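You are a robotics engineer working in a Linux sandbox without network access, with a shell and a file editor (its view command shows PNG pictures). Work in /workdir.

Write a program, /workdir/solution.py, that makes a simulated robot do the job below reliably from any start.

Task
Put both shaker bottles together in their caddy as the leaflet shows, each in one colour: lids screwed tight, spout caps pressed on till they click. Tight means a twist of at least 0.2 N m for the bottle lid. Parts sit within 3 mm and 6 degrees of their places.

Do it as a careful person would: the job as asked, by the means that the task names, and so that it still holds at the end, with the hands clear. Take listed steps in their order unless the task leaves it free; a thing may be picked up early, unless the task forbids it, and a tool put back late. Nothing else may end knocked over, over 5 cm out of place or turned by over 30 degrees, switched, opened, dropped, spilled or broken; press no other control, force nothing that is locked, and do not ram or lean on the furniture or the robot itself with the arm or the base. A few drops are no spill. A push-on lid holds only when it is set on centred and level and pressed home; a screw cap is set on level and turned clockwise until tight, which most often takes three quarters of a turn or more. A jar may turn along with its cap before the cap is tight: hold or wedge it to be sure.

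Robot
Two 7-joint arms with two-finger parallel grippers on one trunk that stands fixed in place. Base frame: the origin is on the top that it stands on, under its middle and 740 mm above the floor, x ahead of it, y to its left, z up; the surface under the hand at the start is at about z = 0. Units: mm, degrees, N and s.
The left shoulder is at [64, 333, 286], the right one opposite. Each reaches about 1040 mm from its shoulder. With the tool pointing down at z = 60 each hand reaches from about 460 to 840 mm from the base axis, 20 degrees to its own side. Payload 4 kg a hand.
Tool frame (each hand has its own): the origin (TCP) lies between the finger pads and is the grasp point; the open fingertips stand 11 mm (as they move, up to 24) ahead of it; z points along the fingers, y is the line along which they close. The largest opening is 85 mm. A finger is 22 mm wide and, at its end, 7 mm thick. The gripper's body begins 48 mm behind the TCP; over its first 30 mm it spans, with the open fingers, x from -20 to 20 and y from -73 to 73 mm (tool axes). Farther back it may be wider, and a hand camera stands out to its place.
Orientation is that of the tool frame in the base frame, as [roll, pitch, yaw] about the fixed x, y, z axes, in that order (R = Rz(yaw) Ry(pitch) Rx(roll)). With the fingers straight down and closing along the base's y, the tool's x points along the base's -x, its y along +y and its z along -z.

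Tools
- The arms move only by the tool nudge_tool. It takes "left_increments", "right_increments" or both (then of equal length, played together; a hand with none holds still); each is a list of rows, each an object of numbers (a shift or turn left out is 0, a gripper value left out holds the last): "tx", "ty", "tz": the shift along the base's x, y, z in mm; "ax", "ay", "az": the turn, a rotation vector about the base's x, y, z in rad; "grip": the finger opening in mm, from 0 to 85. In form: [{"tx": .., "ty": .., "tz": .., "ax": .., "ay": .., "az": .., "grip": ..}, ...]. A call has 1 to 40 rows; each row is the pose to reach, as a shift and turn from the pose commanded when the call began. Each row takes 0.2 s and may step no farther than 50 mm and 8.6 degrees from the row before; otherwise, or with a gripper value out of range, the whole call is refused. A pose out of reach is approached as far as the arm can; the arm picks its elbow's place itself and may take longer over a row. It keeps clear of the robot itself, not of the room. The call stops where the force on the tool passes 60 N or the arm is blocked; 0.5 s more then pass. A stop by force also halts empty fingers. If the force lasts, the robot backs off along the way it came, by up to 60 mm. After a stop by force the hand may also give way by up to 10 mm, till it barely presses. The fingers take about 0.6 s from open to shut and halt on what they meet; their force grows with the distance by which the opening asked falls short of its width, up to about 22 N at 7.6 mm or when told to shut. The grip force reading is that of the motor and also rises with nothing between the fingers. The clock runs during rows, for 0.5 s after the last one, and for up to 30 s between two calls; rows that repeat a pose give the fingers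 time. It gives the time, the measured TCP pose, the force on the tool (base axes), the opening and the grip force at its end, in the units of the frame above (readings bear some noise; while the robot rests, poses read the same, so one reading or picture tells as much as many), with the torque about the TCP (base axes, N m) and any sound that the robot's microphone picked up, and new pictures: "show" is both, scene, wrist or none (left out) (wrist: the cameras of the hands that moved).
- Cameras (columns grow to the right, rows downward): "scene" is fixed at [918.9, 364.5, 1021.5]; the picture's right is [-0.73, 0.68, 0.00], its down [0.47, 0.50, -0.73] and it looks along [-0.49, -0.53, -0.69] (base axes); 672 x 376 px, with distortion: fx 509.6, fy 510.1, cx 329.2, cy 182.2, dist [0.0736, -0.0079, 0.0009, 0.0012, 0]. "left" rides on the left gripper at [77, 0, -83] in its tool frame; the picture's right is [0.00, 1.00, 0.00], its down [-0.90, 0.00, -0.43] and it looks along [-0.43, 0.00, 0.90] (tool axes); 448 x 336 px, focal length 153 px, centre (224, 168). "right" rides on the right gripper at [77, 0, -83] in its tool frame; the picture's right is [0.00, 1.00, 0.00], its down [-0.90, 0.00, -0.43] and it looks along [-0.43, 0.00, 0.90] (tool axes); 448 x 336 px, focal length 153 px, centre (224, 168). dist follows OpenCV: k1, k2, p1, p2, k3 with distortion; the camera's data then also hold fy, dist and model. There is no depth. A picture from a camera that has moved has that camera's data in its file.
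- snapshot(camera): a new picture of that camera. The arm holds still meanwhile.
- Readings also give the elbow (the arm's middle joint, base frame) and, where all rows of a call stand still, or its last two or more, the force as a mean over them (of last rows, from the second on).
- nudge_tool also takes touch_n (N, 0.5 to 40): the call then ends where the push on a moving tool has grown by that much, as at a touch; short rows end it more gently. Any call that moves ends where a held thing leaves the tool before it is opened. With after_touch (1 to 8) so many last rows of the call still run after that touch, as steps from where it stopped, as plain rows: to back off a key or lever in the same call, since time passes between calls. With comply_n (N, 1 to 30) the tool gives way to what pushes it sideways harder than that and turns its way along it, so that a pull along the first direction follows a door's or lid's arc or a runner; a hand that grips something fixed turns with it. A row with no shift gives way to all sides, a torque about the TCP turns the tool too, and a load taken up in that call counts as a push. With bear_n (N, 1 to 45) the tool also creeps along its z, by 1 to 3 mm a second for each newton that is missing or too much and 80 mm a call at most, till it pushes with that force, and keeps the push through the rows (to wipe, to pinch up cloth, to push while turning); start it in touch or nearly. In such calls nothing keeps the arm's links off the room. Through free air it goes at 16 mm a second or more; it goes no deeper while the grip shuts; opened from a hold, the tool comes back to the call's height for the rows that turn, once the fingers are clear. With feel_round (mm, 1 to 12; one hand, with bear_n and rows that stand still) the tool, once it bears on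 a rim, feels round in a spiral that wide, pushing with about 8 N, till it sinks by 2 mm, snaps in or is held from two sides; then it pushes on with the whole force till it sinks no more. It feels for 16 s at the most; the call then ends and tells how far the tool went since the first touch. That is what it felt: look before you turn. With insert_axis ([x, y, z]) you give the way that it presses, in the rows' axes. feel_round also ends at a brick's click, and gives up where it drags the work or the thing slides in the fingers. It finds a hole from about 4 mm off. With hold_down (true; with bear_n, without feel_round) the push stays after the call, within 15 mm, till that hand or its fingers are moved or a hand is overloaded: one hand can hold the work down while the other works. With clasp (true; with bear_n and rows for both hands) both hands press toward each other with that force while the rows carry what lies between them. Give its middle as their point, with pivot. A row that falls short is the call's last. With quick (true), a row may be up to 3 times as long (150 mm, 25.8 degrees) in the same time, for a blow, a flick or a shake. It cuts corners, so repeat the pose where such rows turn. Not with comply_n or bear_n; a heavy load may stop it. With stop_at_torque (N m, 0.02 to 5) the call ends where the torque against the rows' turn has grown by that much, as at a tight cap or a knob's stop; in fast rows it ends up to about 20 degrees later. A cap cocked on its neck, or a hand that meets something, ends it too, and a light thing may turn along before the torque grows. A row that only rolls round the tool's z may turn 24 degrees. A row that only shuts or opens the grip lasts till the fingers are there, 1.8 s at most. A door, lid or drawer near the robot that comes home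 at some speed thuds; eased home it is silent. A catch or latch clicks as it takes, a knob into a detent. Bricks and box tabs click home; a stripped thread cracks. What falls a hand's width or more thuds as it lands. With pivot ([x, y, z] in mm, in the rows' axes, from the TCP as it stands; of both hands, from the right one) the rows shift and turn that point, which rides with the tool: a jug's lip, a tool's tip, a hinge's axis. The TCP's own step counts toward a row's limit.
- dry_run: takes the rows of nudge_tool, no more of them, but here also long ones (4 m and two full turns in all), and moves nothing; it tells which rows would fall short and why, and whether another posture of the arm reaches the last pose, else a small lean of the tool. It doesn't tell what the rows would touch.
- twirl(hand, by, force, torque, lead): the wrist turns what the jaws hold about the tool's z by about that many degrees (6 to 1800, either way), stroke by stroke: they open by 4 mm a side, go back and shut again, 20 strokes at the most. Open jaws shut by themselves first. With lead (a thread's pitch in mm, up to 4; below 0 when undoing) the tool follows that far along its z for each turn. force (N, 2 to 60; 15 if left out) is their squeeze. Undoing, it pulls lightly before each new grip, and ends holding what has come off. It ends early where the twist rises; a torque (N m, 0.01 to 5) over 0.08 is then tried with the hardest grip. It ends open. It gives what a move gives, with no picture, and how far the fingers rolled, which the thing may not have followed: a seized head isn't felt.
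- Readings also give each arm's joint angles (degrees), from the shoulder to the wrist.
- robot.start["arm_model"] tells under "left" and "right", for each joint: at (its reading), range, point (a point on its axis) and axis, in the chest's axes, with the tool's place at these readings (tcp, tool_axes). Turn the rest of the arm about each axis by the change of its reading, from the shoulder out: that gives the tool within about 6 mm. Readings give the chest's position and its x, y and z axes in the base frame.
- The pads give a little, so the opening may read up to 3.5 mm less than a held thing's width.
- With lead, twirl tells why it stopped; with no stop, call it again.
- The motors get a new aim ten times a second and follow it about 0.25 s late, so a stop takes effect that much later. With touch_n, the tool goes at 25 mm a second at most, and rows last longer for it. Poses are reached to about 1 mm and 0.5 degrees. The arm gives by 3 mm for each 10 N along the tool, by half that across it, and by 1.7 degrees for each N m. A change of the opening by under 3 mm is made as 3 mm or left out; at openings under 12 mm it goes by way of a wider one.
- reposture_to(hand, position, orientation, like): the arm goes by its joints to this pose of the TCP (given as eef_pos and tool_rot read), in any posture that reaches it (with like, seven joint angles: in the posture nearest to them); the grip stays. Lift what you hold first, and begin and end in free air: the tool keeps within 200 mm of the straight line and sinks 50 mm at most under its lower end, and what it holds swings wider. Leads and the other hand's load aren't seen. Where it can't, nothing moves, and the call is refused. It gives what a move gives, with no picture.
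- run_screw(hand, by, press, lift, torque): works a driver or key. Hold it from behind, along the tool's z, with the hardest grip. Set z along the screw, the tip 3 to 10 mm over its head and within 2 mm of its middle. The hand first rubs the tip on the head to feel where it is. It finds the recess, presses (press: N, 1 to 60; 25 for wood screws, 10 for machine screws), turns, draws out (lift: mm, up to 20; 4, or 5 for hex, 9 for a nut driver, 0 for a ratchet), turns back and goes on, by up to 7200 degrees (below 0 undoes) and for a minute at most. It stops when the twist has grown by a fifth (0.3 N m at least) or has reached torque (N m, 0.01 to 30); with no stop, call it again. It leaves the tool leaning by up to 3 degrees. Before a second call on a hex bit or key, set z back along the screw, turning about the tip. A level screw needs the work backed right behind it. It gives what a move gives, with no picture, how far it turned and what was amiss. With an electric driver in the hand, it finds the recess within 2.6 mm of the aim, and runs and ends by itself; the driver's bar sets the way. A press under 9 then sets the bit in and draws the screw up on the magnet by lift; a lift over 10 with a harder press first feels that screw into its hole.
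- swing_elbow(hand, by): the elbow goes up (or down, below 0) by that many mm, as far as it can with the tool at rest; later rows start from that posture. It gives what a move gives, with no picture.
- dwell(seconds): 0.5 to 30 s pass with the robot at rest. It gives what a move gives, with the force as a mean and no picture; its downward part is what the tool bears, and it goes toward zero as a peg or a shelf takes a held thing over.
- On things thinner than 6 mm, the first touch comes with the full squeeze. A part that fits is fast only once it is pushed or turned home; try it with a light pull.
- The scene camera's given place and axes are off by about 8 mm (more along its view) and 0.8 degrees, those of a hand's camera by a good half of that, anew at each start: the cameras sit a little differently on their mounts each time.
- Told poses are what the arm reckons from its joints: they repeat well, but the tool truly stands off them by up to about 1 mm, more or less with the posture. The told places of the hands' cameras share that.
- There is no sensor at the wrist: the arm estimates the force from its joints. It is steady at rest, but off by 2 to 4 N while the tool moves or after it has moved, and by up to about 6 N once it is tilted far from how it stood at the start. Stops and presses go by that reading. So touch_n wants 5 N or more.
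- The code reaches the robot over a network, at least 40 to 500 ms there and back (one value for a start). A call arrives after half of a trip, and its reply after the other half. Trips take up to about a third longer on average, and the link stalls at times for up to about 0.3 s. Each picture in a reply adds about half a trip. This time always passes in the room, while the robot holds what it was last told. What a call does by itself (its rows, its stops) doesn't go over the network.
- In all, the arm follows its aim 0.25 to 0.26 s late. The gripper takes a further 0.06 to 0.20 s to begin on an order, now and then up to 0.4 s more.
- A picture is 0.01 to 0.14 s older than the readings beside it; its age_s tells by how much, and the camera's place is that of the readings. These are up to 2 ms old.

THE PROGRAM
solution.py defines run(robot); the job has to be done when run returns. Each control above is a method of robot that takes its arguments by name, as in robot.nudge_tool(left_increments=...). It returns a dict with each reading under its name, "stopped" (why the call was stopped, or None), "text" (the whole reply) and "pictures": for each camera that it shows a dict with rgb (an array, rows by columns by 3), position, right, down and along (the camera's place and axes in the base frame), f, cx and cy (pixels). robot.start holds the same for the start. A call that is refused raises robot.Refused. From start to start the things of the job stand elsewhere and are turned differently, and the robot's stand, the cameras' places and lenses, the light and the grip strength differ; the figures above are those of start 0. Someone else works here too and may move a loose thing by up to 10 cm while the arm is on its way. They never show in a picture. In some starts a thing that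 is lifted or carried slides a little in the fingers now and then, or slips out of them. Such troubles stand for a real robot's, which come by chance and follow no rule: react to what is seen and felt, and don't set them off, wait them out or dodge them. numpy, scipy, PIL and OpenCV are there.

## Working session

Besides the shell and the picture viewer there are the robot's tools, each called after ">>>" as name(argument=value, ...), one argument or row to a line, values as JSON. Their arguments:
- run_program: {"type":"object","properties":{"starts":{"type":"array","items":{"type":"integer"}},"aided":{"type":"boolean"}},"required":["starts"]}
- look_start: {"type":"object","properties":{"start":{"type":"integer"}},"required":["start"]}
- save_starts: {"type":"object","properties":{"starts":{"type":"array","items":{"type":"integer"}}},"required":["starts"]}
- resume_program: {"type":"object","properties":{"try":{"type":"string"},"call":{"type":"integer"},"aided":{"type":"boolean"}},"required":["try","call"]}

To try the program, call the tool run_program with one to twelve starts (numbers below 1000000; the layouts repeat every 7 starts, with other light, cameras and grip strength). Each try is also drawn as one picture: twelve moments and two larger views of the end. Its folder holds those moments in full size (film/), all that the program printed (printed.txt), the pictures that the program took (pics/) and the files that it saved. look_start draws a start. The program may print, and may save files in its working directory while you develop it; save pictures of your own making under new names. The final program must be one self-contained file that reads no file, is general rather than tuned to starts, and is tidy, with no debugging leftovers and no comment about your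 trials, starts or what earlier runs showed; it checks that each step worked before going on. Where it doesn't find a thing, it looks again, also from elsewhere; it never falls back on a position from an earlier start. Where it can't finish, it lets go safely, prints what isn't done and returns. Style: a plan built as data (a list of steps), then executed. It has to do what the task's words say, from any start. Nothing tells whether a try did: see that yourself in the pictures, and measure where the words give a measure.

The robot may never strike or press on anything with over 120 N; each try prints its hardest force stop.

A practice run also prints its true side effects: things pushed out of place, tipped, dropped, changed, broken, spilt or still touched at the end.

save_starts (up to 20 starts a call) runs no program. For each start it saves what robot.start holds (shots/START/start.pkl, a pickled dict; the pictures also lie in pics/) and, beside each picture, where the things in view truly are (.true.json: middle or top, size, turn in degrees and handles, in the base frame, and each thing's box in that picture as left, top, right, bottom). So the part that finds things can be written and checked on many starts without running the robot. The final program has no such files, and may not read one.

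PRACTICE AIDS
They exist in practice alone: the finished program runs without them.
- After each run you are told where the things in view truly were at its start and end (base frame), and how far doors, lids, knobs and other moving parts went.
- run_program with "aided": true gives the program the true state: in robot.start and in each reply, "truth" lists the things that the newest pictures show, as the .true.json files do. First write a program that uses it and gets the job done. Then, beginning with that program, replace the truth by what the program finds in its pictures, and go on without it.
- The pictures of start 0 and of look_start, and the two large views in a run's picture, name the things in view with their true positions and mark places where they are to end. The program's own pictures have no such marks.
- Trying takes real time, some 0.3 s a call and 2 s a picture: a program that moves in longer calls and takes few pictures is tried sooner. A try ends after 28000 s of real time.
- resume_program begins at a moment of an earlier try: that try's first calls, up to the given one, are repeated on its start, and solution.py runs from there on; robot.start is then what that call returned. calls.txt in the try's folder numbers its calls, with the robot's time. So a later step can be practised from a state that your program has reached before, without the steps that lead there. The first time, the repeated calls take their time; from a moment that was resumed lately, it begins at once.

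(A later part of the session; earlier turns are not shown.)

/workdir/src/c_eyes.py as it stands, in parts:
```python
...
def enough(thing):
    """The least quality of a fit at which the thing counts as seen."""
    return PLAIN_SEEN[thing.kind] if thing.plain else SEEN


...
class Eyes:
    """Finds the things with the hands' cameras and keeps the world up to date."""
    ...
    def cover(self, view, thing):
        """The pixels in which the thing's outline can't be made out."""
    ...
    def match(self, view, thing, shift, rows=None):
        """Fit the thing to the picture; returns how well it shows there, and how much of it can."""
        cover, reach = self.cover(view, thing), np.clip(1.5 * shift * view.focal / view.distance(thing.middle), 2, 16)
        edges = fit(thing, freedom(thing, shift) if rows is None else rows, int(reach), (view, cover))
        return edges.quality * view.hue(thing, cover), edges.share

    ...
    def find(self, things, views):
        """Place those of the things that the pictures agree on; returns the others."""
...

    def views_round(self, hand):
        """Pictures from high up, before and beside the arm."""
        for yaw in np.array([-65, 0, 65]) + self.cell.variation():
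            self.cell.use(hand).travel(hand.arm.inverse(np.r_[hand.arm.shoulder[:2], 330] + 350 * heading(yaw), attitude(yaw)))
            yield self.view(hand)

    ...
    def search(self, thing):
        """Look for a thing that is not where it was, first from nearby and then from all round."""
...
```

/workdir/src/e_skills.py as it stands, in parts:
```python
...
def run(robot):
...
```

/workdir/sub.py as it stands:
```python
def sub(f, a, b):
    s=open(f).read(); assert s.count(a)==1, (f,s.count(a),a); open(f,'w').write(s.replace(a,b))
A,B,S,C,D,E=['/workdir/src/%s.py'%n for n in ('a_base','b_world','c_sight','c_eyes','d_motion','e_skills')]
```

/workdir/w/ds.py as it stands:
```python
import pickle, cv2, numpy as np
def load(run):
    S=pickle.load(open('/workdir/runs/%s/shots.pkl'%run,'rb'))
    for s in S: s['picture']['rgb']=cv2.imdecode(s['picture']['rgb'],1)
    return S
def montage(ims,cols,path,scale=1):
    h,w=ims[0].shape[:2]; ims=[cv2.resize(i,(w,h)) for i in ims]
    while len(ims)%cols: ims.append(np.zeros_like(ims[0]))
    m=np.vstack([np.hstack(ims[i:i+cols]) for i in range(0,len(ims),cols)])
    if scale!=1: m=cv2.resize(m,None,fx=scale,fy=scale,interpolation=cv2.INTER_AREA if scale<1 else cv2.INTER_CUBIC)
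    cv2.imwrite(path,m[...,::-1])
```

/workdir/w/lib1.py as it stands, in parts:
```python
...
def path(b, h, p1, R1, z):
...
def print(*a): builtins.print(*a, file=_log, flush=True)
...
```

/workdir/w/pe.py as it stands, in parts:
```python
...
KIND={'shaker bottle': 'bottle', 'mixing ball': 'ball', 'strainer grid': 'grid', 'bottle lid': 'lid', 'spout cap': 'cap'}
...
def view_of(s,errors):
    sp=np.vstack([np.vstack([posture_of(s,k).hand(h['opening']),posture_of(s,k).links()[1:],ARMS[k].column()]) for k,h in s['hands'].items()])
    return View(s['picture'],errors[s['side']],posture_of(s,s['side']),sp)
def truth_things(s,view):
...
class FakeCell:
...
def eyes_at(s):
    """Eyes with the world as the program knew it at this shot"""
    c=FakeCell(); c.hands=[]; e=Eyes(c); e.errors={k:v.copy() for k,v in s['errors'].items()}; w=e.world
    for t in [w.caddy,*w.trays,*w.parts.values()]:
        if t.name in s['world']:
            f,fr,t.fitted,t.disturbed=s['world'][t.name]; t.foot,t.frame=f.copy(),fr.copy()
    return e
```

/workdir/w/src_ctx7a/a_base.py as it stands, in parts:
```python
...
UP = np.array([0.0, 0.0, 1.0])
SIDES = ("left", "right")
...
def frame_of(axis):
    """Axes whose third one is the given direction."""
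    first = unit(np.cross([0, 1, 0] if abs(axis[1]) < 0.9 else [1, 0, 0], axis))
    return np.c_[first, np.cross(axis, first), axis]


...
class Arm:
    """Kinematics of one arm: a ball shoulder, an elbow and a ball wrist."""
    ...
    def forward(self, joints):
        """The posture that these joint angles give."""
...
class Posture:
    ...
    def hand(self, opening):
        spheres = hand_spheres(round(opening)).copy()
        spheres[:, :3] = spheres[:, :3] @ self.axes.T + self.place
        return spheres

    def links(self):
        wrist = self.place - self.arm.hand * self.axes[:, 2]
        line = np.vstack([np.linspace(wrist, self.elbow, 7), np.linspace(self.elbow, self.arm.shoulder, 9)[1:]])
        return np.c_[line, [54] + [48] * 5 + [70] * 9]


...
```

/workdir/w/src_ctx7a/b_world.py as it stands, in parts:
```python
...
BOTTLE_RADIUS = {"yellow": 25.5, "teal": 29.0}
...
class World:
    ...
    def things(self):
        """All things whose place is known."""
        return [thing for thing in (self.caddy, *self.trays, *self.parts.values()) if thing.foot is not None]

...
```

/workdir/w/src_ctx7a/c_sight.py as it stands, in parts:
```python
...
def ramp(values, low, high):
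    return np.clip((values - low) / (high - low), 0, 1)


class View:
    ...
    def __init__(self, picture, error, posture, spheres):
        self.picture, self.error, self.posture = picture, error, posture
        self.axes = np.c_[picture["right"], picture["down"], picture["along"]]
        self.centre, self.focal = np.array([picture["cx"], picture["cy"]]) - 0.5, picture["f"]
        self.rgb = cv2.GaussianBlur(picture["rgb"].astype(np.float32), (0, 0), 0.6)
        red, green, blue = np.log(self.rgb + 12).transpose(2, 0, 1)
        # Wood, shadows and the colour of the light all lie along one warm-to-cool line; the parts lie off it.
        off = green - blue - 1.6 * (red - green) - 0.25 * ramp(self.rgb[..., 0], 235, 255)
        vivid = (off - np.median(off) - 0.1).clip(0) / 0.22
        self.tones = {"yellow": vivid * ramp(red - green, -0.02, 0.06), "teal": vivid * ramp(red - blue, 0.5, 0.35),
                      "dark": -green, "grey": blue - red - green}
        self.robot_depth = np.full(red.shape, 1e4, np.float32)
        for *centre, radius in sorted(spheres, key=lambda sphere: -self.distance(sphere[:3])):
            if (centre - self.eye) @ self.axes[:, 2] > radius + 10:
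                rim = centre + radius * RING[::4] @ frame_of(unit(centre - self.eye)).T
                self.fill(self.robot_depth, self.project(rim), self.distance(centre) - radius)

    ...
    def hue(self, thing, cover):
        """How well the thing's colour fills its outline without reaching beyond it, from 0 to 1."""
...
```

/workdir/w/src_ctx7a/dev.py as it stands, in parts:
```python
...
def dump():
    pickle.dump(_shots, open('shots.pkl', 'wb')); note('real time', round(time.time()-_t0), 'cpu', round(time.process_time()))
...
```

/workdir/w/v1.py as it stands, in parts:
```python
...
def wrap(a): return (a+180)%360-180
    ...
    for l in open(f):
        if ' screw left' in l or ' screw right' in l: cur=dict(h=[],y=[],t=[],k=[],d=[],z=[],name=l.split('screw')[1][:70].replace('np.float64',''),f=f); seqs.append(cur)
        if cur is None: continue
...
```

View /workdir/w/v2.png

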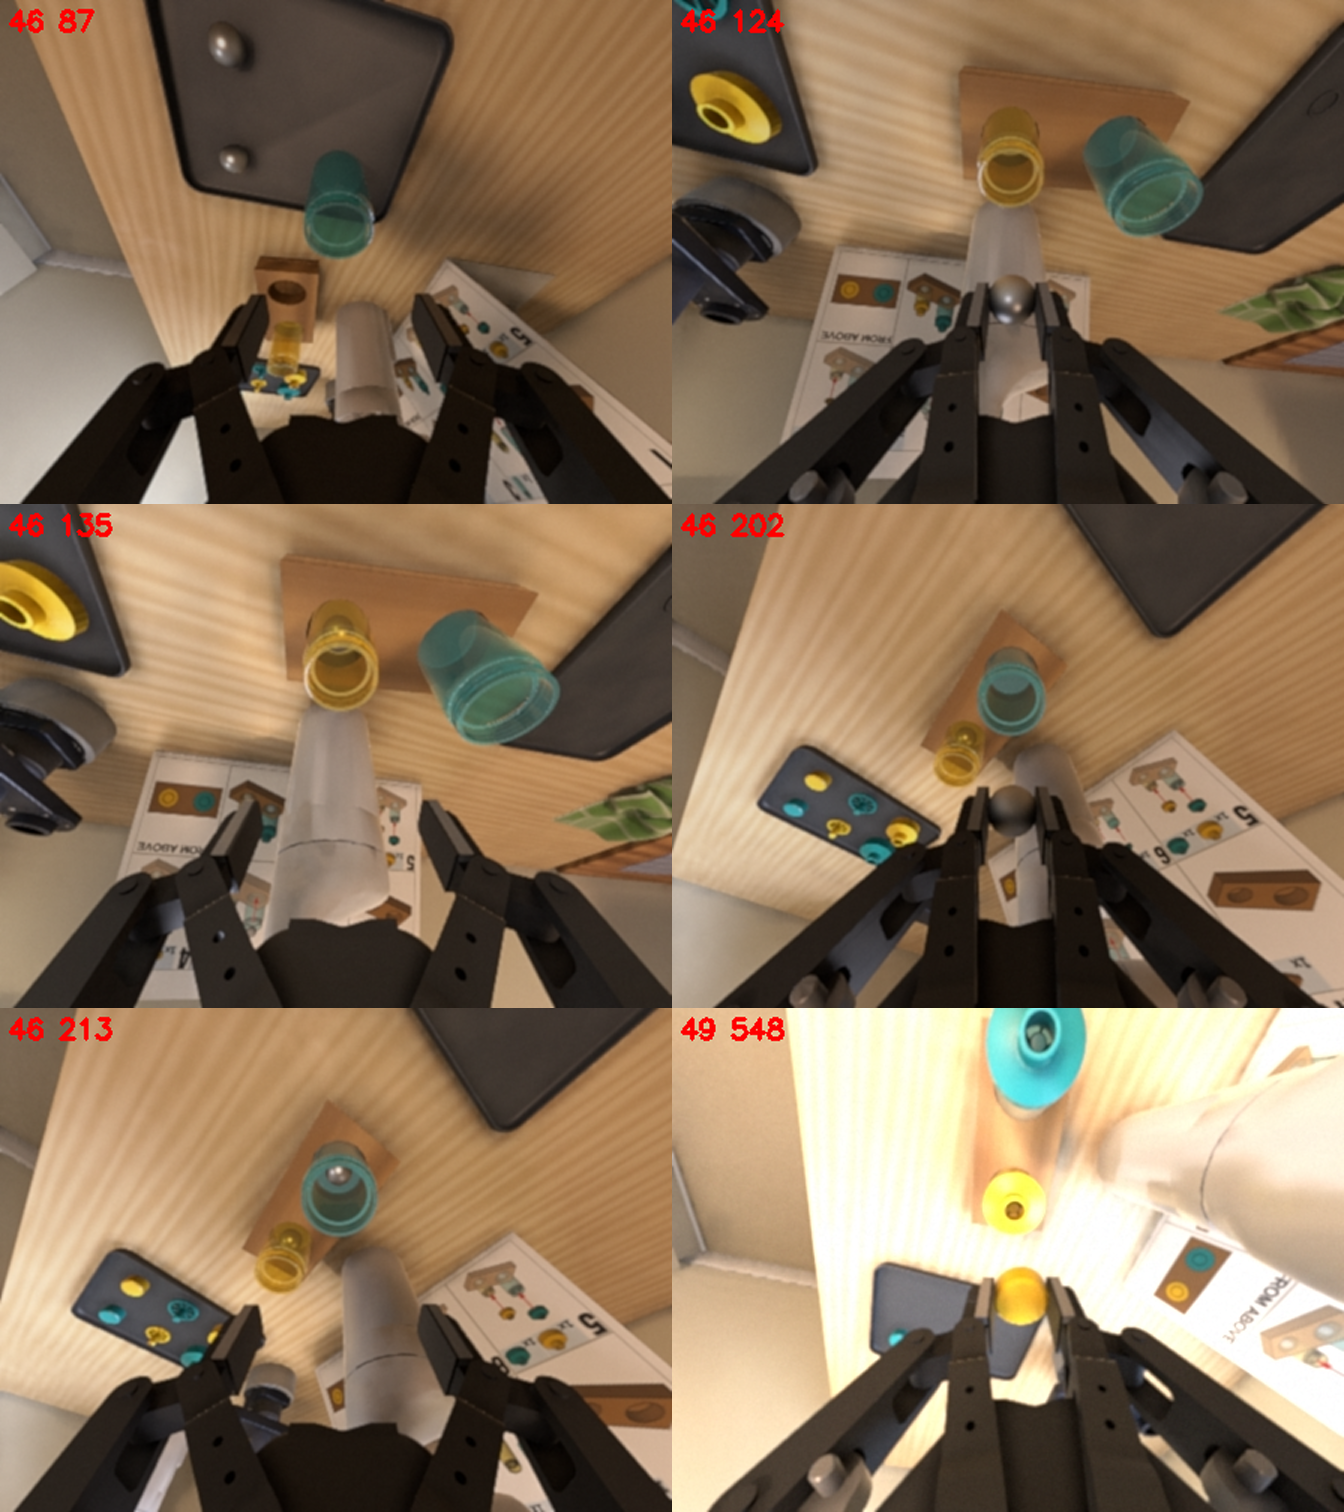

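```bash
cd /workdir/w && cat > v3.py <<'E'
"""replay all looks: v3.py out.pkl runs..."""
from pe import *
import collections, re, glob, os
from multiprocessing import Pool
def one(run):
    out=[]
    try: S=load(run)
    except Exception: return out
    byc={s['call']:s for s in S}
    for l in open('../runs/%s/log.txt'%run):
        m=re.search(r'#(\d+) look (.*?) ([\d.]+) ([\d.]+) \[',l)
        if not m or int(m[1]) not in byc: continue
        s=byc[int(m[1])]
        if not s['truth'] or 'errors' not in s or not isinstance(next(iter(s['world'].values())),tuple) or len(next(iter(s['world'].values())))!=4: continue
        e=eyes_at(s); v=view_of(s,e.errors); w=e.world
        for c in BOTTLE_RADIUS:
            if w.parts['grid',c].fitted: b=w.parts['bottle',c]; g=w.parts['grid',c]; b.hollows=[g.hollows[0]+(b.height-14)*UP]
        for h in s['hands'].values():
            if h['load']: p=w.parts[h['load'][:2]]; p.foot=h['place']+h['axes']@h['load'][2]; p.frame=frame_of(h['axes']@h['load'][3])
        th=[t for t in w.things() if t.name==m[2]][0]; g=copy(th)
        ts=[t for t in s['truth'] if 'size' in t and (KIND.get(t['name'])==th.kind or th.kind=='caddy' and 'caddy' in t['name'])]
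        if not ts: continue
        t=min(ts,key=lambda t:np.linalg.norm(t['centre']-th.middle))
        if np.linalg.norm(t['centre']-th.middle)>(14 if th.kind=='ball' else 7) or th.disturbed: continue
        q,share=e.match(v,g,4)
        out.append((('ball' if th.kind=='ball' else th.name)+(' fitted' if th.fitted else ''),run[1:3]+'/'+run[9:],s['call'],q,v.hue(g,e.cover(v,g)),np.linalg.norm((g.middle-t['centre'])[:2]),enough(g)))
    return out
if __name__=='__main__':
    runs=[os.path.basename(d) for p in sys.argv[2:] for d in sorted(glob.glob('../runs/'+p))]
    res=sum(Pool(2).map(one,runs,1),[]); pickle.dump(res,open(sys.argv[1],'wb'))
    by=collections.defaultdict(list)
    for r in res: by[r[0]].append(r)
    for k,v in sorted(by.items()):
        v.sort(key=lambda r:r[3]); er=np.array([r[5] for r in v])
        print('%-21s n %3d need %.2f med %.2f err med %.2f p95 %.2f max %.1f | '%(k,len(v),v[0][6],v[len(v)//2][3],np.median(er),np.percentile(er,95),er.max())+' '.join('%.2f(h%.1f %s#%d)'%(r[3],r[4],r[1],r[2]) for r in v[:4]))
E
time timeout 570 python v3.py base.pkl '024_*' '025_*' '028_*' '029_*'; python - <<'E'
from pe import *
S=load('029_start49'); s=[s for s in S if s['call']==548][0]; im=s['picture']['rgb']
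print(im[130,205:252:2].T); print(im[105:155:2,215].T)
E
```

```text
ball                  n  80 need 0.20 med 0.61 err med 1.33 p95 3.52 max 14.7 | 0.19(h1.0 29/50#164) 0.34(h1.0 29/50#162) 0.39(h1.0 24/7#135) 0.40(h1.0 24/0#134)
ball fitted           n  39 need 0.20 med 0.58 err med 1.34 p95 9.60 max 13.8 | 0.14(h0.4 29/46#135) 0.28(h0.8 24/32#134) 0.30(h1.0 29/55#158) 0.30(h0.7 29/56#155)
caddy                 n  51 need 0.33 med 0.70 err med 0.71 p95 1.32 max 1.6 | 0.50(h1.0 24/30#100) 0.58(h1.0 29/51#101) 0.58(h1.0 29/47#98) 0.58(h1.0 29/54#117)
teal bottle           n  62 need 0.33 med 0.78 err med 0.84 p95 1.80 max 3.8 | 0.58(h1.0 29/52#88) 0.65(h1.0 24/34#94) 0.66(h1.0 29/55#87) 0.66(h1.0 29/55#89)
teal bottle fitted    n  87 need 0.33 med 0.82 err med 0.52 p95 1.27 max 2.1 | 0.56(h1.0 24/34#396) 0.58(h1.0 24/30#397) 0.61(h1.0 28/41#447) 0.62(h1.0 29/51#395)
teal cap              n  47 need 0.33 med 0.84 err med 0.79 p95 1.66 max 2.1 | 0.67(h1.0 29/52#608) 0.70(h1.0 24/30#584) 0.71(h1.0 29/51#585) 0.71(h1.0 24/29#575)
teal cap fitted       n  38 need 0.20 med 0.55 err med 3.32 p95 5.50 max 7.0 | 0.29(h0.4 29/51#605) 0.44(h1.0 24/7#564) 0.44(h1.0 29/54#611) 0.44(h1.0 29/54#625)
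teal grid             n  49 need 0.33 med 0.87 err med 0.88 p95 1.56 max 1.7 | 0.62(h1.0 24/34#204) 0.75(h1.0 29/48#203) 0.77(h1.0 29/54#217) 0.78(h1.0 28/41#325)
teal grid fitted      n  22 need 0.45 med 0.76 err med 1.13 p95 2.60 max 2.8 | 0.59(h1.0 24/30#224) 0.60(h1.0 25/31#319) 0.64(h1.0 29/54#234) 0.67(h1.0 24/31#204)
teal lid              n  51 need 0.33 med 0.90 err med 0.73 p95 1.59 max 1.9 | 0.75(h1.0 29/52#404) 0.78(h1.0 25/32#1274) 0.81(h1.0 25/31#411) 0.81(h1.0 29/45#375)
teal lid fitted       n  60 need 0.33 med 0.92 err med 0.60 p95 1.46 max 3.0 | 0.79(h1.0 29/51#422) 0.80(h1.0 29/48#420) 0.83(h1.0 24/29#394) 0.84(h1.0 24/29#584)
yellow bottle         n  72 need 0.33 med 0.63 err med 1.02 p95 2.03 max 3.2 | 0.38(h1.0 28/39#81) 0.41(h1.0 28/44#89) 0.43(h1.0 28/44#91) 0.44(h1.0 29/45#70)
yellow bottle fitted  n  91 need 0.33 med 0.73 err med 0.71 p95 1.99 max 2.7 | 0.45(h0.9 29/49#176) 0.51(h1.0 24/0#175) 0.54(h1.0 24/31#219) 0.55(h1.0 24/30#238)
yellow cap            n  55 need 0.33 med 0.90 err med 0.58 p95 1.61 max 1.9 | 0.49(h0.8 28/39#540) 0.62(h0.9 29/53#509) 0.65(h1.0 28/41#496) 0.72(h1.0 28/39#564)
yellow cap fitted     n  37 need 0.20 med 0.46 err med 2.30 p95 5.89 max 6.7 | 0.23(h1.0 29/49#603) 0.26(h1.0 29/49#589) 0.34(h1.0 29/53#543) 0.36(h1.0 28/41#571)
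yellow grid           n  53 need 0.33 med 0.82 err med 0.85 p95 2.47 max 4.2 | 0.36(h1.0 25/31#272) 0.48(h1.0 28/39#209) 0.54(h1.0 28/39#236) 0.54(h1.0 25/32#1131)
yellow grid fitted    n  22 need 0.45 med 0.76 err med 1.15 p95 3.36 max 5.6 | 0.59(h1.0 25/32#1167) 0.63(h1.0 29/50#253) 0.64(h1.0 24/30#198) 0.71(h1.0 29/55#187)
yellow lid            n  52 need 0.33 med 0.91 err med 0.62 p95 1.63 max 1.8 | 0.71(h1.0 29/49#222) 0.72(h1.0 25/32#1200) 0.76(h1.0 29/47#222) 0.79(h1.0 25/31#383)
yellow lid fitted     n  64 need 0.33 med 0.90 err med 0.74 p95 1.84 max 3.8 | 0.30(h0.5 29/49#548) 0.45(h0.6 29/49#577) 0.57(h1.0 25/32#1264) 0.58(h1.0 25/32#2055)
[[249 255 255 255 255 255 253 255 255 255 173 157 150 162 255 255 254 255 254 254 255 255 253 253]
 [199 252 255 255 255 255 254 255 254 250 141 117 112 129 243 252 252 255 254 255 255 255 240 233]
 [129 148 140 130 115 101  87  85  97 113  30  24  23  26 105  99 121 166 186 193 196 189 178 194]]
[[255 255 242 213 253 255 254 255 255 254 255 255 255 255 255 254 255 255 254 255 255 255 255 253 255]
 [188 187 174 156 221 252 255 255 254 253 255 255 255 255 254 255 255 255 254 255 254 255 255 254 255]
 [123 126 114  85 115 126 124 116 107  96  92  93  97 104 109 108 105 102 101 107 131 177 209 216 220]]
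real	0m19.819s
user	0m37.169s
sys	0m0.770s
```

```bash
cd /workdir && python - <<'E'
from sub import *
sub(S,'''        off = green - blue - 1.6 * (red - green) - 0.25 * ramp(self.rgb[..., 0], 235, 255)
''','''        glare = ramp(self.rgb[..., 0], 235, 255)
        off = green - blue - 1.6 * (red - green) - 0.25 * glare
''')
sub(S,'''        self.tones = {"yellow": vivid * ramp(red - green, -0.02, 0.06), "teal": vivid * ramp(red - blue, 0.5, 0.35),
                      "dark": -green, "grey": blue - red - green}''','''        self.tones = {"yellow": vivid * ramp(red - green + 0.06 * glare, -0.02, 0.06),
                      "teal": vivid * ramp(red - blue, 0.5, 0.35), "dark": -green, "grey": blue - red - green}''')
E
cd w; python v3.py b2.pkl '024_*' '025_*' '028_*' '029_*' | grep yellow; cd ..; for s in 48 50 52 54; do echo == $s; grep "calibrated" runs/029_start$s/log.txt; grep -B6 -A3 "lower .* \[0. 0. 0.\] short [12][0-9]" runs/029_start$s/log.txt | grep -v "   \. " ; grep "HELD.*\(bottle\|grid\) err" runs/029_start$s/log.txt | grep -v "HELD ball"; done | cut -c1-220
```

```text
yellow bottle         n  72 need 0.33 med 0.63 err med 1.02 p95 2.03 max 3.2 | 0.38(h1.0 28/39#81) 0.41(h1.0 28/44#89) 0.43(h1.0 28/44#91) 0.44(h1.0 29/45#70)
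yellow bottle fitted  n  91 need 0.33 med 0.73 err med 0.71 p95 1.99 max 2.7 | 0.45(h0.9 29/49#176) 0.51(h1.0 24/0#175) 0.54(h1.0 24/31#219) 0.55(h1.0 24/30#238)
yellow cap            n  55 need 0.33 med 0.90 err med 0.58 p95 1.61 max 1.9 | 0.49(h0.8 28/39#540) 0.62(h0.9 29/53#509) 0.65(h1.0 28/41#496) 0.72(h1.0 29/49#537)
yellow cap fitted     n  37 need 0.20 med 0.46 err med 2.30 p95 5.89 max 6.7 | 0.23(h1.0 29/49#603) 0.26(h1.0 29/49#589) 0.34(h1.0 29/53#543) 0.36(h1.0 28/41#571)
yellow grid           n  53 need 0.33 med 0.82 err med 0.85 p95 2.47 max 4.2 | 0.36(h1.0 25/31#272) 0.48(h1.0 28/39#209) 0.54(h1.0 28/39#236) 0.54(h1.0 25/32#1131)
yellow grid fitted    n  22 need 0.45 med 0.76 err med 1.15 p95 3.36 max 5.6 | 0.59(h1.0 25/32#1167) 0.63(h1.0 29/50#253) 0.64(h1.0 24/30#198) 0.71(h1.0 29/55#187)
yellow lid            n  52 need 0.33 med 0.91 err med 0.62 p95 1.63 max 1.8 | 0.71(h1.0 29/49#222) 0.72(h1.0 25/32#1200) 0.76(h1.0 29/47#222) 0.79(h1.0 25/31#383)
yellow lid fitted     n  64 need 0.33 med 0.90 err med 0.72 p95 1.85 max 3.8 | 0.57(h1.0 25/32#1264) 0.58(h1.0 25/32#2055) 0.66(h1.0 24/7#242) 0.67(h1.0 29/53#254)
== 48
  69.2 #32 calibrated left [6.42, -4.76, 2.21, 0.07, 0.16, 0.32, -0.06] 3 7 0.23
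 116.7 #55 calibrated right [1.83, -0.25, 1.93, 0.09, -0.24, -0.26, -0.18] 6 11 0.15
 150.4 #70 look caddy 0.73 0.97 [-0.4 -0.1  0. ]
 150.4 #70 LOOK True caddy err [-0.1  0.   0. ] tilt 0/0.0 yaw -0.4 | HELD yellow bottle err [-1.1  0.1 -0.5] tilt 0/0.2
 156.4 #74 lower yellow bottle [0. 0. 0.] short 17.9
 150.4 #70 LOOK True caddy err [-0.1  0.   0. ] tilt 0/0.0 yaw -0.4 | HELD yellow bottle err [-1.1  0.1 -0.5] tilt 0/0.2
 202.6 #106 LOOK True caddy err [ 0.3 -0.6  0. ] tilt 0/0.0 yaw -0.4 | HELD teal bottle err [-0.8  0.3 -0.7] tilt 0/0.3
 312.4 #181 LOOK True yellow bottle err [-0.5 -1.9  0. ] tilt 0/0.0 | HELD yellow grid err [-0.  -0.7  0.4] tilt 0/0.2
 359.0 #210 LOOK True teal bottle err [-0.3 -0.2  0. ] tilt 0/0.0 | HELD teal grid err [-0.6  0.7  0.3] tilt 0/0.4
== 50
  82.5 #35 calibrated left [-2.45, -1.27, -4.0, -0.53, -0.23, 0.06, -0.09] 4 7 0.3
 134.5 #58 calibrated right [1.44, 6.24, -4.96, -0.17, 0.4, 0.31, -0.29] 6 10 0.23
 174.5 #74 look caddy 0.77 0.98 [-0.4  1.   0. ]
 174.5 #74 LOOK True caddy err [-0.6  0.2  0. ] tilt 0/0.0 yaw -0.2 | HELD yellow bottle err [-0.7 -0.4 -0.5] tilt 0/0.3
 181.4 #78 lower yellow bottle [0. 0. 0.] short 18.3
--
 379.5 #202 look yellow bottle 0.57 1.0 [ 1.3 -0.6  0. ]
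 379.5 #202 LOOK True yellow bottle err [ 0.2 -0.2  0. ] tilt 0/0.0 | HELD yellow grid err [-1.1  1.   0.3] tilt 0/0.0
 386.6 #206 lower yellow grid [0. 0. 0.] short 13.9
 174.5 #74 LOOK True caddy err [-0.6  0.2  0. ] tilt 0/0.0 yaw -0.2 | HELD yellow bottle err [-0.7 -0.4 -0.5] tilt 0/0.3
 251.9 #124 LOOK True caddy err [-0.   0.7  0. ] tilt 0/0.0 yaw -0.4 | HELD teal bottle err [ 0.1 -0.1 -0.3] tilt 0/0.1
 379.5 #202 LOOK True yellow bottle err [ 0.2 -0.2  0. ] tilt 0/0.0 | HELD yellow grid err [-1.1  1.   0.3] tilt 0/0.0
 485.0 #271 LOOK True teal bottle err [-0.3 -0.1  0. ] tilt 0/0.0 | HELD teal grid err [-1.1  0.1  0.2] tilt 0/0.1
== 52
  73.8 #31 calibrated left [3.22, 1.86, 1.97, -0.38, -0.29, 0.15, -0.11] 3 7 0.21
 125.2 #54 calibrated right [2.53, 1.52, -2.98, -0.05, -0.21, -0.16, -0.28] 6 11 0.27
 202.9 #95 look caddy 0.67 0.62 [-0.6 -0.1  0. ]
 202.9 #95 LOOK True caddy err [-1.   0.7  0. ] tilt 0/0.0 yaw 0.5 | HELD teal bottle err [-5.3  2.6 -2.8] tilt 0/0.3
 209.5 #99 lower teal bottle [0. 0. 0.] short 20.7
 161.0 #69 LOOK True caddy err [-0.5  0.8  0. ] tilt 0/0.0 yaw 1.0 | HELD yellow bottle err [-0.4  0.4 -1.1] tilt 0/0.1
 202.9 #95 LOOK True caddy err [-1.   0.7  0. ] tilt 0/0.0 yaw 0.5 | HELD teal bottle err [-5.3  2.6 -2.8] tilt 0/0.3
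 368.9 #205 LOOK True yellow bottle err [-0.5  0.1  0. ] tilt 0/0.0 | HELD yellow grid err [-1.6 -0.5  0. ] tilt 0/0.1
 410.4 #231 LOOK True teal bottle err [ 0.  -0.4  0. ] tilt 0/0.0 | HELD teal grid err [-0.8 -0.2 -0.3] tilt 0/0.3
== 54
  75.7 #35 calibrated left [1.03, -1.18, 3.56, 0.16, -0.28, 0.04, -0.15] 4 8 0.21
 121.3 #57 calibrated right [-0.97, -0.43, 3.22, -0.26, 0.02, 0.15, -0.2] 6 11 0.21
 164.8 #78 lower yellow bottle [0. 0. 0.] short 18.1
 156.7 #72 LOOK True caddy err [0. 0. 0.] tilt 0/0.0 yaw 0.3 | HELD yellow bottle err [-0.6 -0.7 -1.4] tilt 0/0.3
 219.5 #117 LOOK True caddy err [-0.2 -0.8  0. ] tilt 0/0.0 yaw 0.2 | HELD teal bottle err [ 0.1 -0.8 -0.9] tilt 0/0.2
 330.4 #195 LOOK True yellow bottle err [-0.   0.1  0. ] tilt 0/0.0 | HELD yellow grid err [0.2 0.5 0.3] tilt 0/0.1
 377.8 #224 LOOK True teal bottle err [ 0.3 -0.6  0. ] tilt 0/0.0 | HELD teal grid err [-1.2 -0.1 -0.7] tilt 0/0.3
```

```bash
cd /workdir && sed -n '/#86 /,/#141 /p' runs/029_start52/log.txt | cut -c1-250 | sed 's/np.float64//g' | head -24; grep "#13[4-9] \|#14[0-3] " runs/029_start52/log.txt | cut -c1-200;  cd w; cat > v4.py <<'E'
from pe import *
S=load('029_start52'); ims=[]
for s in S:
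    if s['call'] in (88,95):
        ims.append(cv2.resize(s['picture']['rgb'],None,fx=2,fy=2,interpolation=cv2.INTER_CUBIC))
montage(ims,2,'v4.png')
E
python v4.py
```

```text
 187.7 #86 look teal bottle 0.81 1.0 [0.7 0.4 0. ]
 187.7 #86 LOOK True teal bottle err [-0.5  1.7 -4. ] tilt 0/0.0 
 190.1 #87    . nud r 6 [178.7, -592.9, 138.6] [-75.   8.] F [-0.5, 0.7, -1.3] w 79.2 q [-65  18   3 122  -3  48  -6]   
 190.1 #88 look teal bottle 0.58 1.0 [-0.2  2.1  0. ]
 190.1 #88 LOOK True teal bottle err [-0.6  3.8 -4. ] tilt 0/0.0 
 191.7 #89    . nud r 2 [179.4, -591.4, 138.7] [-75.   8.] F [0.0, 0.1, -1.1] w 79.2 q [-65  18   3 122  -3  48  -6]   
 195.7 #90    . nud r 16 [179.6, -591.1, 91.7] [-75.   8.] F [-1.2, 0.8, -0.7] w 79.2 q [-64  24   3 126  -3  38  -5] {'touch_n': 6}  
 197.2 #91    . nud r 2 [179.6, -591.1, 91.8] [-75.   8.] F [-1.1, 0.9, -0.6] w 56.0 q [-64  24   3 126  -3  38  -5]   
 198.8 #92    . nud r 4 [179.3, -590.9, 142.0] [-75.   8.] F [0.1, 0.3, -1.9] w 56.0 q [-64  17   4 123  -2  48  -6]   
 201.8 #93    . nud r 11 [225.7, -404.9, 191.2] [-30.   8.] F [-0.7, -0.1, -1.6] w 56.0 q [-41  -1 -15 133  -1  56  -3]   
 202.9 #94    . nud r 2 [226.9, -406.8, 190.5] [-30.   8.] F [-0.3, 0.2, -1.7] w 56.0 q [-41  -1 -14 133  -1  56  -3]   
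 202.9 #95 load teal bottle [((0.57), [-2.7, -0.0, -0.2], (-0.1)), ((0.58), [-5.3, 0.2, -0.7], (-3.9)), ((0.31), [1.1, -0.1, 7.6], (1.0))]
 202.9 #95 look caddy 0.67 0.62 [-0.6 -0.1  0. ]
 202.9 #95 LOOK True caddy err [-1.   0.7  0. ] tilt 0/0.0 yaw 0.5 | HELD teal bottle err [-5.3  2.6 -2.8] tilt 0/0.3
 204.7 #96    . nud r 3 [253.7, -421.8, 190.6] [-30.   7.] F [-1.1, -0.3, -1.4] w 56.0 q [-40   3 -14 129   0  56  -4]   
 206.5 #97    . nud r 5 [253.3, -421.9, 132.0] [-30.   7.] F [-1.1, 0.4, -0.7] w 56.0 q [-42  11 -17 135   4  41  -8]   
 208.3 #98    . nud r 12 [253.2, -422.3, 122.1] [-30.   7.] F [-1.3, 1.6, 0.0] w 56.0 q [-41  13 -17 136   4  39  -9] {'touch_n': 7.0} stopped in row 5 (right hand): the force on the tool changed by as much as was asked; the commanded pose now l 
 209.5 #99    . nud r 9 [253.4, -422.3, 122.0] [-30.   7.] F [-1.9, 0.7, 0.7] w 56.0 q [-41  13 -17 136   4  39  -9] {'touch_n': 7.0} stopped in row 2 (right hand): the force on the tool changed by as much as was asked; the commanded pose now l 
 209.5 #99 lower teal bottle [0. 0. 0.] short 20.7
 210.6 #100    . nud r 2 [253.1, -421.9, 127.2] [-30.   7.] F [-1.4, 0.7, -1.2] w 56.0 q [-42  12 -17 136   4  40  -9]   
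 211.8 #101    . nud r 2 [254.3, -421.9, 131.8] [-30.   7.] F [0.0, 0.4, -2.1] w 56.0 q [-41  12 -17 135   4  42  -9]   
 212.9 #102    . nud r 2 [255.2, -421.5, 132.5] [-30.   7.] F [0.4, 0.6, -1.9] w 56.0 q [-41  12 -17 134   4  42 -10]   
 214.1 #103    . nud r 2 [254.6, -421.0, 132.2] [-30.   8.] F [-1.4, 1.0, -1.9] w 56.0 q [-41  12 -17 135   4  42  -8]   
 216.0 #104    . nud r 12 [254.6, -421.0, 122.1] [-30.   8.] F [-1.4, 0.7, 0.3] w 56.0 q [-41  13 -17 136   4  39 -10] {'touch_n': 7.0} stopped in row 6 (right hand): the force on the tool changed by as much as was asked; the commanded pose now l 
 255.7 #134    . nud r 2 [254.4, -420.3, 126.8] [-30.   7.] F [-0.5, 1.1, -0.4] w 56.0 q [-39  12 -15 136   4  40  -9]   
 256.8 #135    . nud r 2 [251.7, -420.0, 132.1] [-30.   8.] F [0.2, 0.2, -0.7] w 56.0 q [-39  11 -15 135   3  42  -8]   
 260.0 #136    . nud r 12 [251.5, -420.5, 98.2] [-30.   8.] F [-0.8, 1.2, 2.0] w 56.0 q [-38  17 -14 138   6  33 -11] {'touch_n': 7.0}  
 260.0 #136 lower teal bottle [-1.9  1.7  0. ] short -3.1
 261.3 #137    . nud r 2 [251.7, -420.5, 97.3] [-30.   8.] F [-1.0, 0.7, -0.5] w 69.2 q [-38  17 -14 138   6  33 -11]   
 263.3 #138    . nud r 6 [251.3, -420.0, 182.9] [-30.   8.] F [-1.0, 0.6, -0.7] w 69.2 q [-40   4 -15 130   0  54  -5]   
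 264.8 #139    . nud r 2 [251.5, -420.1, 183.0] [-30.   8.] F [-1.0, 0.6, -0.8] w 85.1 q [-40   4 -15 130   0  54  -5]   
 266.4 #140    . nud r 4 [199.2, -390.4, 182.1] [-30.   8.] F [-1.5, 0.7, 0.3] w 85.1 q [-40  -5 -14 138  -2  54  -2]   
 267.5 #141    . nud r 2 [200.3, -390.0, 183.0] [-30.   8.] F [-0.8, 1.0, -0.6] w 85.1 q [-40  -5 -14 138  -2  54  -3]   
 267.5 #142 look teal bottle 0.82 1.0 [ 3.6 -1.  -0. ]
 267.5 #142 LOOK True teal bottle err [0. 0. 0.] tilt 0/0.0 
 267.5 #142 STEP 3 install ball for the yellow bottle
 269.9 #143    . nud r 2 [200.3, -390.0, 183.0] [-30.   8.] F [-0.8, 1.0, -0.6] w 50.4 q [-40  -5 -14 138  -2  54  -3]   
```

View /workdir/w/v4.png

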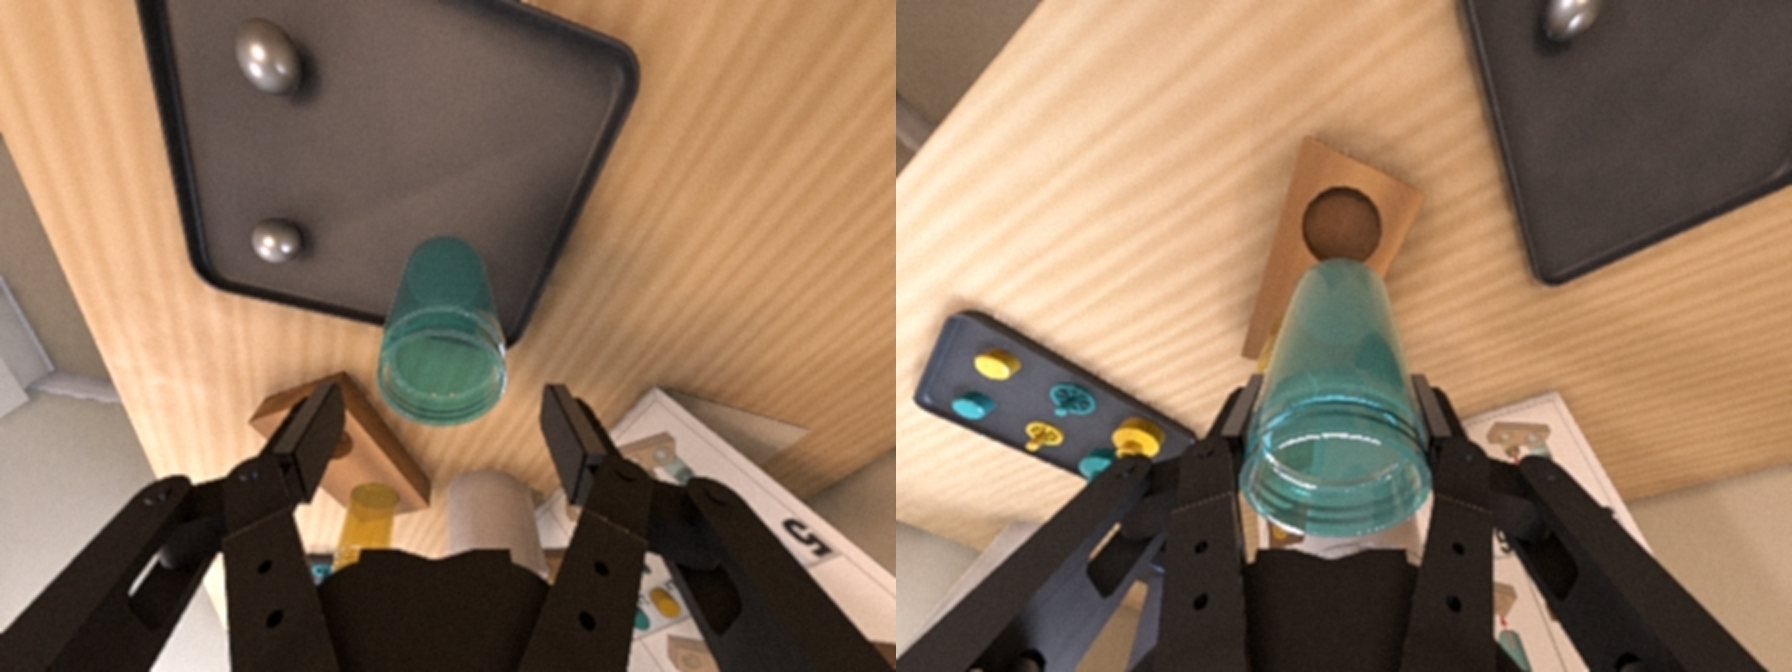

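```bash
cd /workdir && sed -n '1,/STEP 1 /p' runs/029_start52/log.txt | grep -v "   \. " | cut -c1-150; cd w; cat > v5.py <<'E'
"""survey replay with a subset of the far views"""
from pe import *
import glob, os
from multiprocessing import Pool
def one(run):
    S=load(run); far=[s for s in S if 'views_round' in s['tag'] and s['call']<22 and s['side']=='right'][:3]
    if len(far)<3 or not far[0]['truth']: return ''
    out=run[1:3]+'/'+run[9:]
    for use in ([0,1,2],[1,2]):
        c=FakeCell(); c.hands=[]; e=Eyes(c); w=e.world
        views=[view_of(far[i],e.errors) for i in use]
        T={}
        for s in S[:12]:
            for t in truth_things(s,view_of(s,e.errors)): T.setdefault(t.name,t)
        miss=[]
        for g in (w.trays,[w.caddy],[p for p in w.parts.values() if p.kind!='ball']): miss+=e.find(g,views)
        bad=[]
        for th in w.things():
            key=[t for t in T.values() if t.name==th.name]
            if key:
                d=th.foot-key[0].foot
                if np.linalg.norm(d[:2])>20 or abs(d[2])>2 or (not th.colour and abs(wrap(2*(th.yaw-key[0].yaw)))>16): bad.append('%s %s y%.0f'%(th,d.round(0),wrap(2*(th.yaw-key[0].yaw))/2))
        out+=' | %s miss %s bad %s'%(use,[str(m) for m in miss],bad)
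    return out
if __name__=='__main__':
    runs=[os.path.basename(d) for p in sys.argv[1:] for d in sorted(glob.glob('../runs/'+p))]
    for r in Pool(2).imap(one,runs): print(r,flush=True)
E
time timeout 570 python v5.py '023_*' '024_*' '025_*' '028_*' '029_*'
```

```text
   0.0 #0 STEP 0 survey
  33.8 #17 found bottle tray 0.66 [ 229.5 -637.1    0. ] [0. 0. 1.]
  33.8 #17 found lid tray 0.6 [216.3  -7.9   0. ] [0. 0. 1.]
  33.8 #17 found caddy 0.69 [ 224.2 -380.3    0. ] [0. 0. 1.]
  33.8 #17 found teal cap 0.87 [289.3  55.9   4. ] [0. 0. 1.]
  33.8 #17 found teal grid 0.83 [238. -49.   4.] [0. 0. 1.]
  33.8 #17 found yellow grid 0.83 [218.5  37.5   4. ] [0. 0. 1.]
  33.8 #17 found yellow cap 0.72 [309.5 -31.6   4. ] [0. 0. 1.]
  33.8 #17 found teal lid 0.71 [139.7  23.4   4. ] [0. 0. 1.]
  33.8 #17 found yellow lid 0.64 [153.6 -67.5   4. ] [0. 0. 1.]
  33.8 #17 found teal bottle 0.58 [ 179.6 -588.1    0. ] [0. 0. 1.]
  33.8 #17 found yellow bottle 0.58 [ 183.5 -685.7    4. ] [0. 0. 1.]
  73.8 #31 calibrated left [3.22, 1.86, 1.97, -0.38, -0.29, 0.15, -0.11] 3 7 0.21
 125.2 #54 calibrated right [2.53, 1.52, -2.98, -0.05, -0.21, -0.16, -0.28] 6 11 0.27
 125.2 #54 found ball for the yellow bottle 0.51 [ 288.4 -686.2    4. ] [0. 0. 1.]
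 125.2 #54 found ball for the teal bottle 0.51 [ 292.9 -596.6    4. ] [0. 0. 1.]
 125.2 #54 STEP 1 install yellow bottle
23/21 | [0, 1, 2] miss [] bad ['yellow cap [  2. -89.   0.] y0'] | [1, 2] miss [] bad ['yellow cap [  2. -89.   0.] y0']
24/0 | [0, 1, 2] miss [] bad ['yellow cap [ -4. -92.   0.] y0'] | [1, 2] miss [] bad ['yellow cap [ -4. -92.   0.] y0']
24/29 | [0, 1, 2] miss [] bad ['yellow cap [  1. -89.   0.] y0'] | [1, 2] miss [] bad ['yellow cap [  1. -89.   0.] y0']
24/30 | [0, 1, 2] miss [] bad [] | [1, 2] miss ['yellow grid'] bad ['yellow cap [  73. -100.    0.] y0']
24/31 | [0, 1, 2] miss [] bad ['yellow cap [ 26. -97.   0.] y0'] | [1, 2] miss [] bad ['bottle tray [ -9. -19.   0.] y-0', 'yellow bottle [-19. -21.   0.] y0', 'teal bottle [-16. -16.   0.] y0', 'yellow cap [ 26. -97.   0.] y0']
24/32 | [0, 1, 2] miss [] bad ['yellow cap [-11. -86.   0.] y0'] | [1, 2] miss ['teal bottle'] bad ['yellow cap [-11. -86.   0.] y0']
24/33 | [0, 1, 2] miss [] bad ['yellow cap [  4. -85.   0.] y0'] | [1, 2] miss [] bad ['yellow cap [  4. -85.   0.] y0']
24/34 | [0, 1, 2] miss [] bad ['yellow cap [ 15. -86.   0.] y0'] | [1, 2] miss [] bad ['yellow cap [ 15. -86.   0.] y0']
24/7 | [0, 1, 2] miss [] bad ['yellow cap [ -4. -92.   0.] y0'] | [1, 2] miss [] bad ['yellow cap [ -4. -92.   0.] y0']
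25/30 | [0, 1, 2] miss [] bad [] | [1, 2] miss ['yellow grid'] bad ['yellow cap [ 74. -98.   0.] y0']
25/31 | [0, 1, 2] miss [] bad ['bottle tray [-10. -19.   0.] y0', 'yellow cap [ 26. -97.   0.] y0'] | [1, 2] miss [] bad ['bottle tray [-10. -19.   0.] y0', 'yellow bottle [-19. -22.   0.] y0', 'teal bottle [-17. -17.   0.] y0', 'yellow cap [ 26. -97.   0.] y0']
25/32 | [0, 1, 2] miss [] bad ['yellow cap [ -6. -84.   0.] y0'] | [1, 2] miss ['teal bottle'] bad ['yellow cap [ -6. -84.   0.] y0']
25/33 | [0, 1, 2] miss [] bad ['yellow cap [  5. -86.   0.] y0'] | [1, 2] miss [] bad ['yellow cap [  5. -86.   0.] y0']
28/39 | [0, 1, 2] miss [] bad ['yellow cap [ -4. -89.   0.] y0'] | [1, 2] miss [] bad ['yellow cap [ -4. -89.   0.] y0']
28/40 | [0, 1, 2] miss [] bad ['yellow cap [ -2. -96.   0.] y0'] | [1, 2] miss [] bad ['yellow cap [ -2. -96.   0.] y0']
28/41 | [0, 1, 2] miss [] bad ['yellow cap [ 12. -90.   0.] y0'] | [1, 2] miss [] bad ['yellow cap [ 12. -90.   0.] y0']
28/44 | [0, 1, 2] miss [] bad [] | [1, 2] miss [] bad []
29/45 | [0, 1, 2] miss [] bad ['yellow cap [ 24. -89.   0.] y0'] | [1, 2] miss ['teal bottle'] bad ['yellow cap [ 24. -89.   0.] y0']
29/46 | [0, 1, 2] miss [] bad ['yellow cap [ -5. -97.   0.] y0'] | [1, 2] miss [] bad ['yellow cap [ -5. -97.   0.] y0']
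29/47 | [0, 1, 2] miss [] bad ['yellow cap [ -1. -90.   0.] y0'] | [1, 2] miss [] bad ['yellow cap [ -1. -90.   0.] y0']
29/48 | [0, 1, 2] miss [] bad ['yellow cap [ 15. -88.   0.] y0'] | [1, 2] miss [] bad ['yellow cap [ 15. -88.   0.] y0']
29/49 | [0, 1, 2] miss [] bad [] | [1, 2] miss [] bad []
29/50 | [0, 1, 2] miss [] bad ['teal bottle [15. 16.  0.] y0', 'yellow cap [  7. -87.   0.] y0'] | [1, 2] miss [] bad ['yellow bottle [16. 20. -0.] y0', 'teal bottle [15. 16.  0.] y0', 'yellow cap [  7. -87.   0.] y0']
29/51 | [0, 1, 2] miss [] bad [] | [1, 2] miss ['teal cap'] bad []
29/52 | [0, 1, 2] miss [] bad ['teal bottle [-0.  7. -4.] y0', 'yellow cap [ 19. -88.   0.] y0'] | [1, 2] miss [] bad ['yellow cap [ 19. -88.   0.] y0']
29/53 | [0, 1, 2] miss [] bad [] | [1, 2] miss [] bad []
29/54 | [0, 1, 2] miss [] bad ['yellow cap [  6. -89.   0.] y0'] | [1, 2] miss [] bad ['yellow cap [  6. -89.   0.] y0']
29/55 | [0, 1, 2] miss [] bad ['yellow cap [ 15. -94.   0.] y0'] | [1, 2] miss [] bad ['yellow cap [ 15. -94.   0.] y0']
29/56 | [0, 1, 2] miss [] bad ['yellow cap [-12. -85.   0.] y0'] | [1, 2] miss [] bad ['yellow cap [-12. -85.   0.] y0']
real	3m41.388s
user	6m54.914s
sys	0m10.153s
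```

```bash
cd /workdir/w && cat > v6.py <<'E'
from pe import *
import glob,re,os
def ext(p,op=85):
    sp=np.vstack([p.hand(op),p.links()[:7]]); return np.r_[(sp[:,:2]-sp[:,3:]).min(0),(sp[:,:2]+sp[:,3:]).max(0)]
for s in range(14):
    st=pickle.load(open('/workdir/shots/%d/start.pkl'%s,'rb')); o=''
    for k in SIDES:
        a=Arm(st,k); o+=' %s %s ext %s'%(k[0],np.round(st[k+'_eef_pos']),ext(a.forward(np.array(st[k+'_joint angles']))).round(0))
    print(s,o)
for d in sorted(glob.glob('../runs/029_*')+glob.glob('../runs/024_*')):
    E={'l':[],'r':[]}
    for l in open(d+'/log.txt'):
        m=re.search(r'\. \w+ ([lr]) \d+ .* q \[(.*?)\]',l)
        if m: E[m[1]].append(ext(ARMS['left' if m[1]=='l' else 'right'].forward(np.array(m[2].split(),float))))
    print(d[8:],*['%s %s'%(k,np.r_[np.min(v,0)[:2],np.max(v,0)[2:]].round(0)) for k,v in E.items()])
E
python v6.py
```

```text
0  l [372. -58. 327.] ext [ 102. -132.  430.  255.] r [ 208. -781.  279.] ext [  84. -856.  267. -412.]
1  l [543. -21. 335.] ext [228. -96. 601. 241.] r [ 166. -662.  337.] ext [   8. -737.  225. -296.]
2  l [376. -22. 277.] ext [139. -97. 434. 302.] r [ 435. -452.  271.] ext [ 125. -526.  494. -205.]
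3  l [372. -53. 266.] ext [ 146. -128.  432.  277.] r [ 210. -781.  304.] ext [ 105. -855.  269. -401.]
4  l [374. -47. 260.] ext [ 121. -122.  432.  262.] r [ 208. -781.  293.] ext [ 103. -856.  267. -405.]
5  l [453. -74. 358.] ext [ 211. -148.  512.  254.] r [ 168. -662.  324.] ext [  14. -737.  228. -298.]
6  l [542. -42. 322.] ext [ 246. -116.  601.  240.] r [  66. -680.  329.] ext [ -39. -755.  137. -303.]
7  l [541. -50. 306.] ext [ 247. -125.  600.  237.] r [ 206. -781.  304.] ext [  84. -856.  265. -406.]
8  l [452. -86. 265.] ext [ 156. -160.  511.  199.] r [  65. -680.  353.] ext [ -40. -754.  137. -298.]
9  l [539. -72. 302.] ext [ 231. -147.  598.  198.] r [  62. -676.  318.] ext [ -43. -751.  130. -302.]
10  l [373. -49. 265.] ext [ 104. -124.  432.  249.] r [ 389. -430.  340.] ext [  88. -504.  448. -148.]
11  l [539. -72. 328.] ext [ 253. -146.  598.  212.] r [ 208. -782.  297.] ext [ 103. -856.  267. -404.]
12  l [375. -40. 345.] ext [  99. -114.  434.  268.] r [ 329. -473.  326.] ext [ -13. -548.  388. -264.]
13  l [376. -11. 276.] ext [115. -86. 435. 293.] r [  62. -678.  340.] ext [ -43. -752.  136. -298.]
024_start0 l [  36. -443.  563.  409.] r [-139. -854.  596.  171.]
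024_start29 l [  25. -437.  612.  409.] r [-178. -859.  589.  172.]
024_start30 l [  20. -477.  572.  409.] r [-156. -896.  519.   97.]
024_start31 l [  43. -467.  597.  409.] r [-129. -854.  576.  180.]
024_start32 l [ 41. -87. 606. 405.] r [ -92. -847.  515.   86.]
024_start33 l [  56. -446.  601.  408.] r [-159. -815.  650.  212.]
024_start34 l [  52. -463.  623.  409.] r [-150. -856.  602.  154.]
024_start7 l [  43. -445.  616.  409.] r [-153. -855.  596.  174.]
029_start45 l [  37. -468.  638.  409.] r [-136. -856.  573.  216.]
029_start46 l [  15. -147.  548.  514.] r [ -93. -855.  516.  119.]
029_start47 l [  55. -420.  570.  409.] r [-172. -854.  651.  212.]
029_start48 l [  54. -465.  615.  409.] r [-150. -857.  602.  154.]
029_start49 l [  10. -444.  630.  409.] r [-132. -856.  596.  173.]
029_start50 l [  25. -421.  565.  409.] r [-178. -855.  596.  174.]
029_start51 l [  30. -473.  605.  409.] r [-157. -895.  516.   99.]
029_start52 l [  37. -469.  604.  409.] r [-136. -856.  580.  177.]
029_start53 l [  43. -443.  776.  409.] r [-166. -846.  589.  170.]
029_start54 l [  55. -442.  583.  410.] r [-159. -817.  654.  212.]
029_start55 l [  53. -480.  581.  409.] r [-173. -857.  602.  154.]
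029_start56 l [  38. -410.  563.  409.] r [-153. -854.  596.  172.]
```

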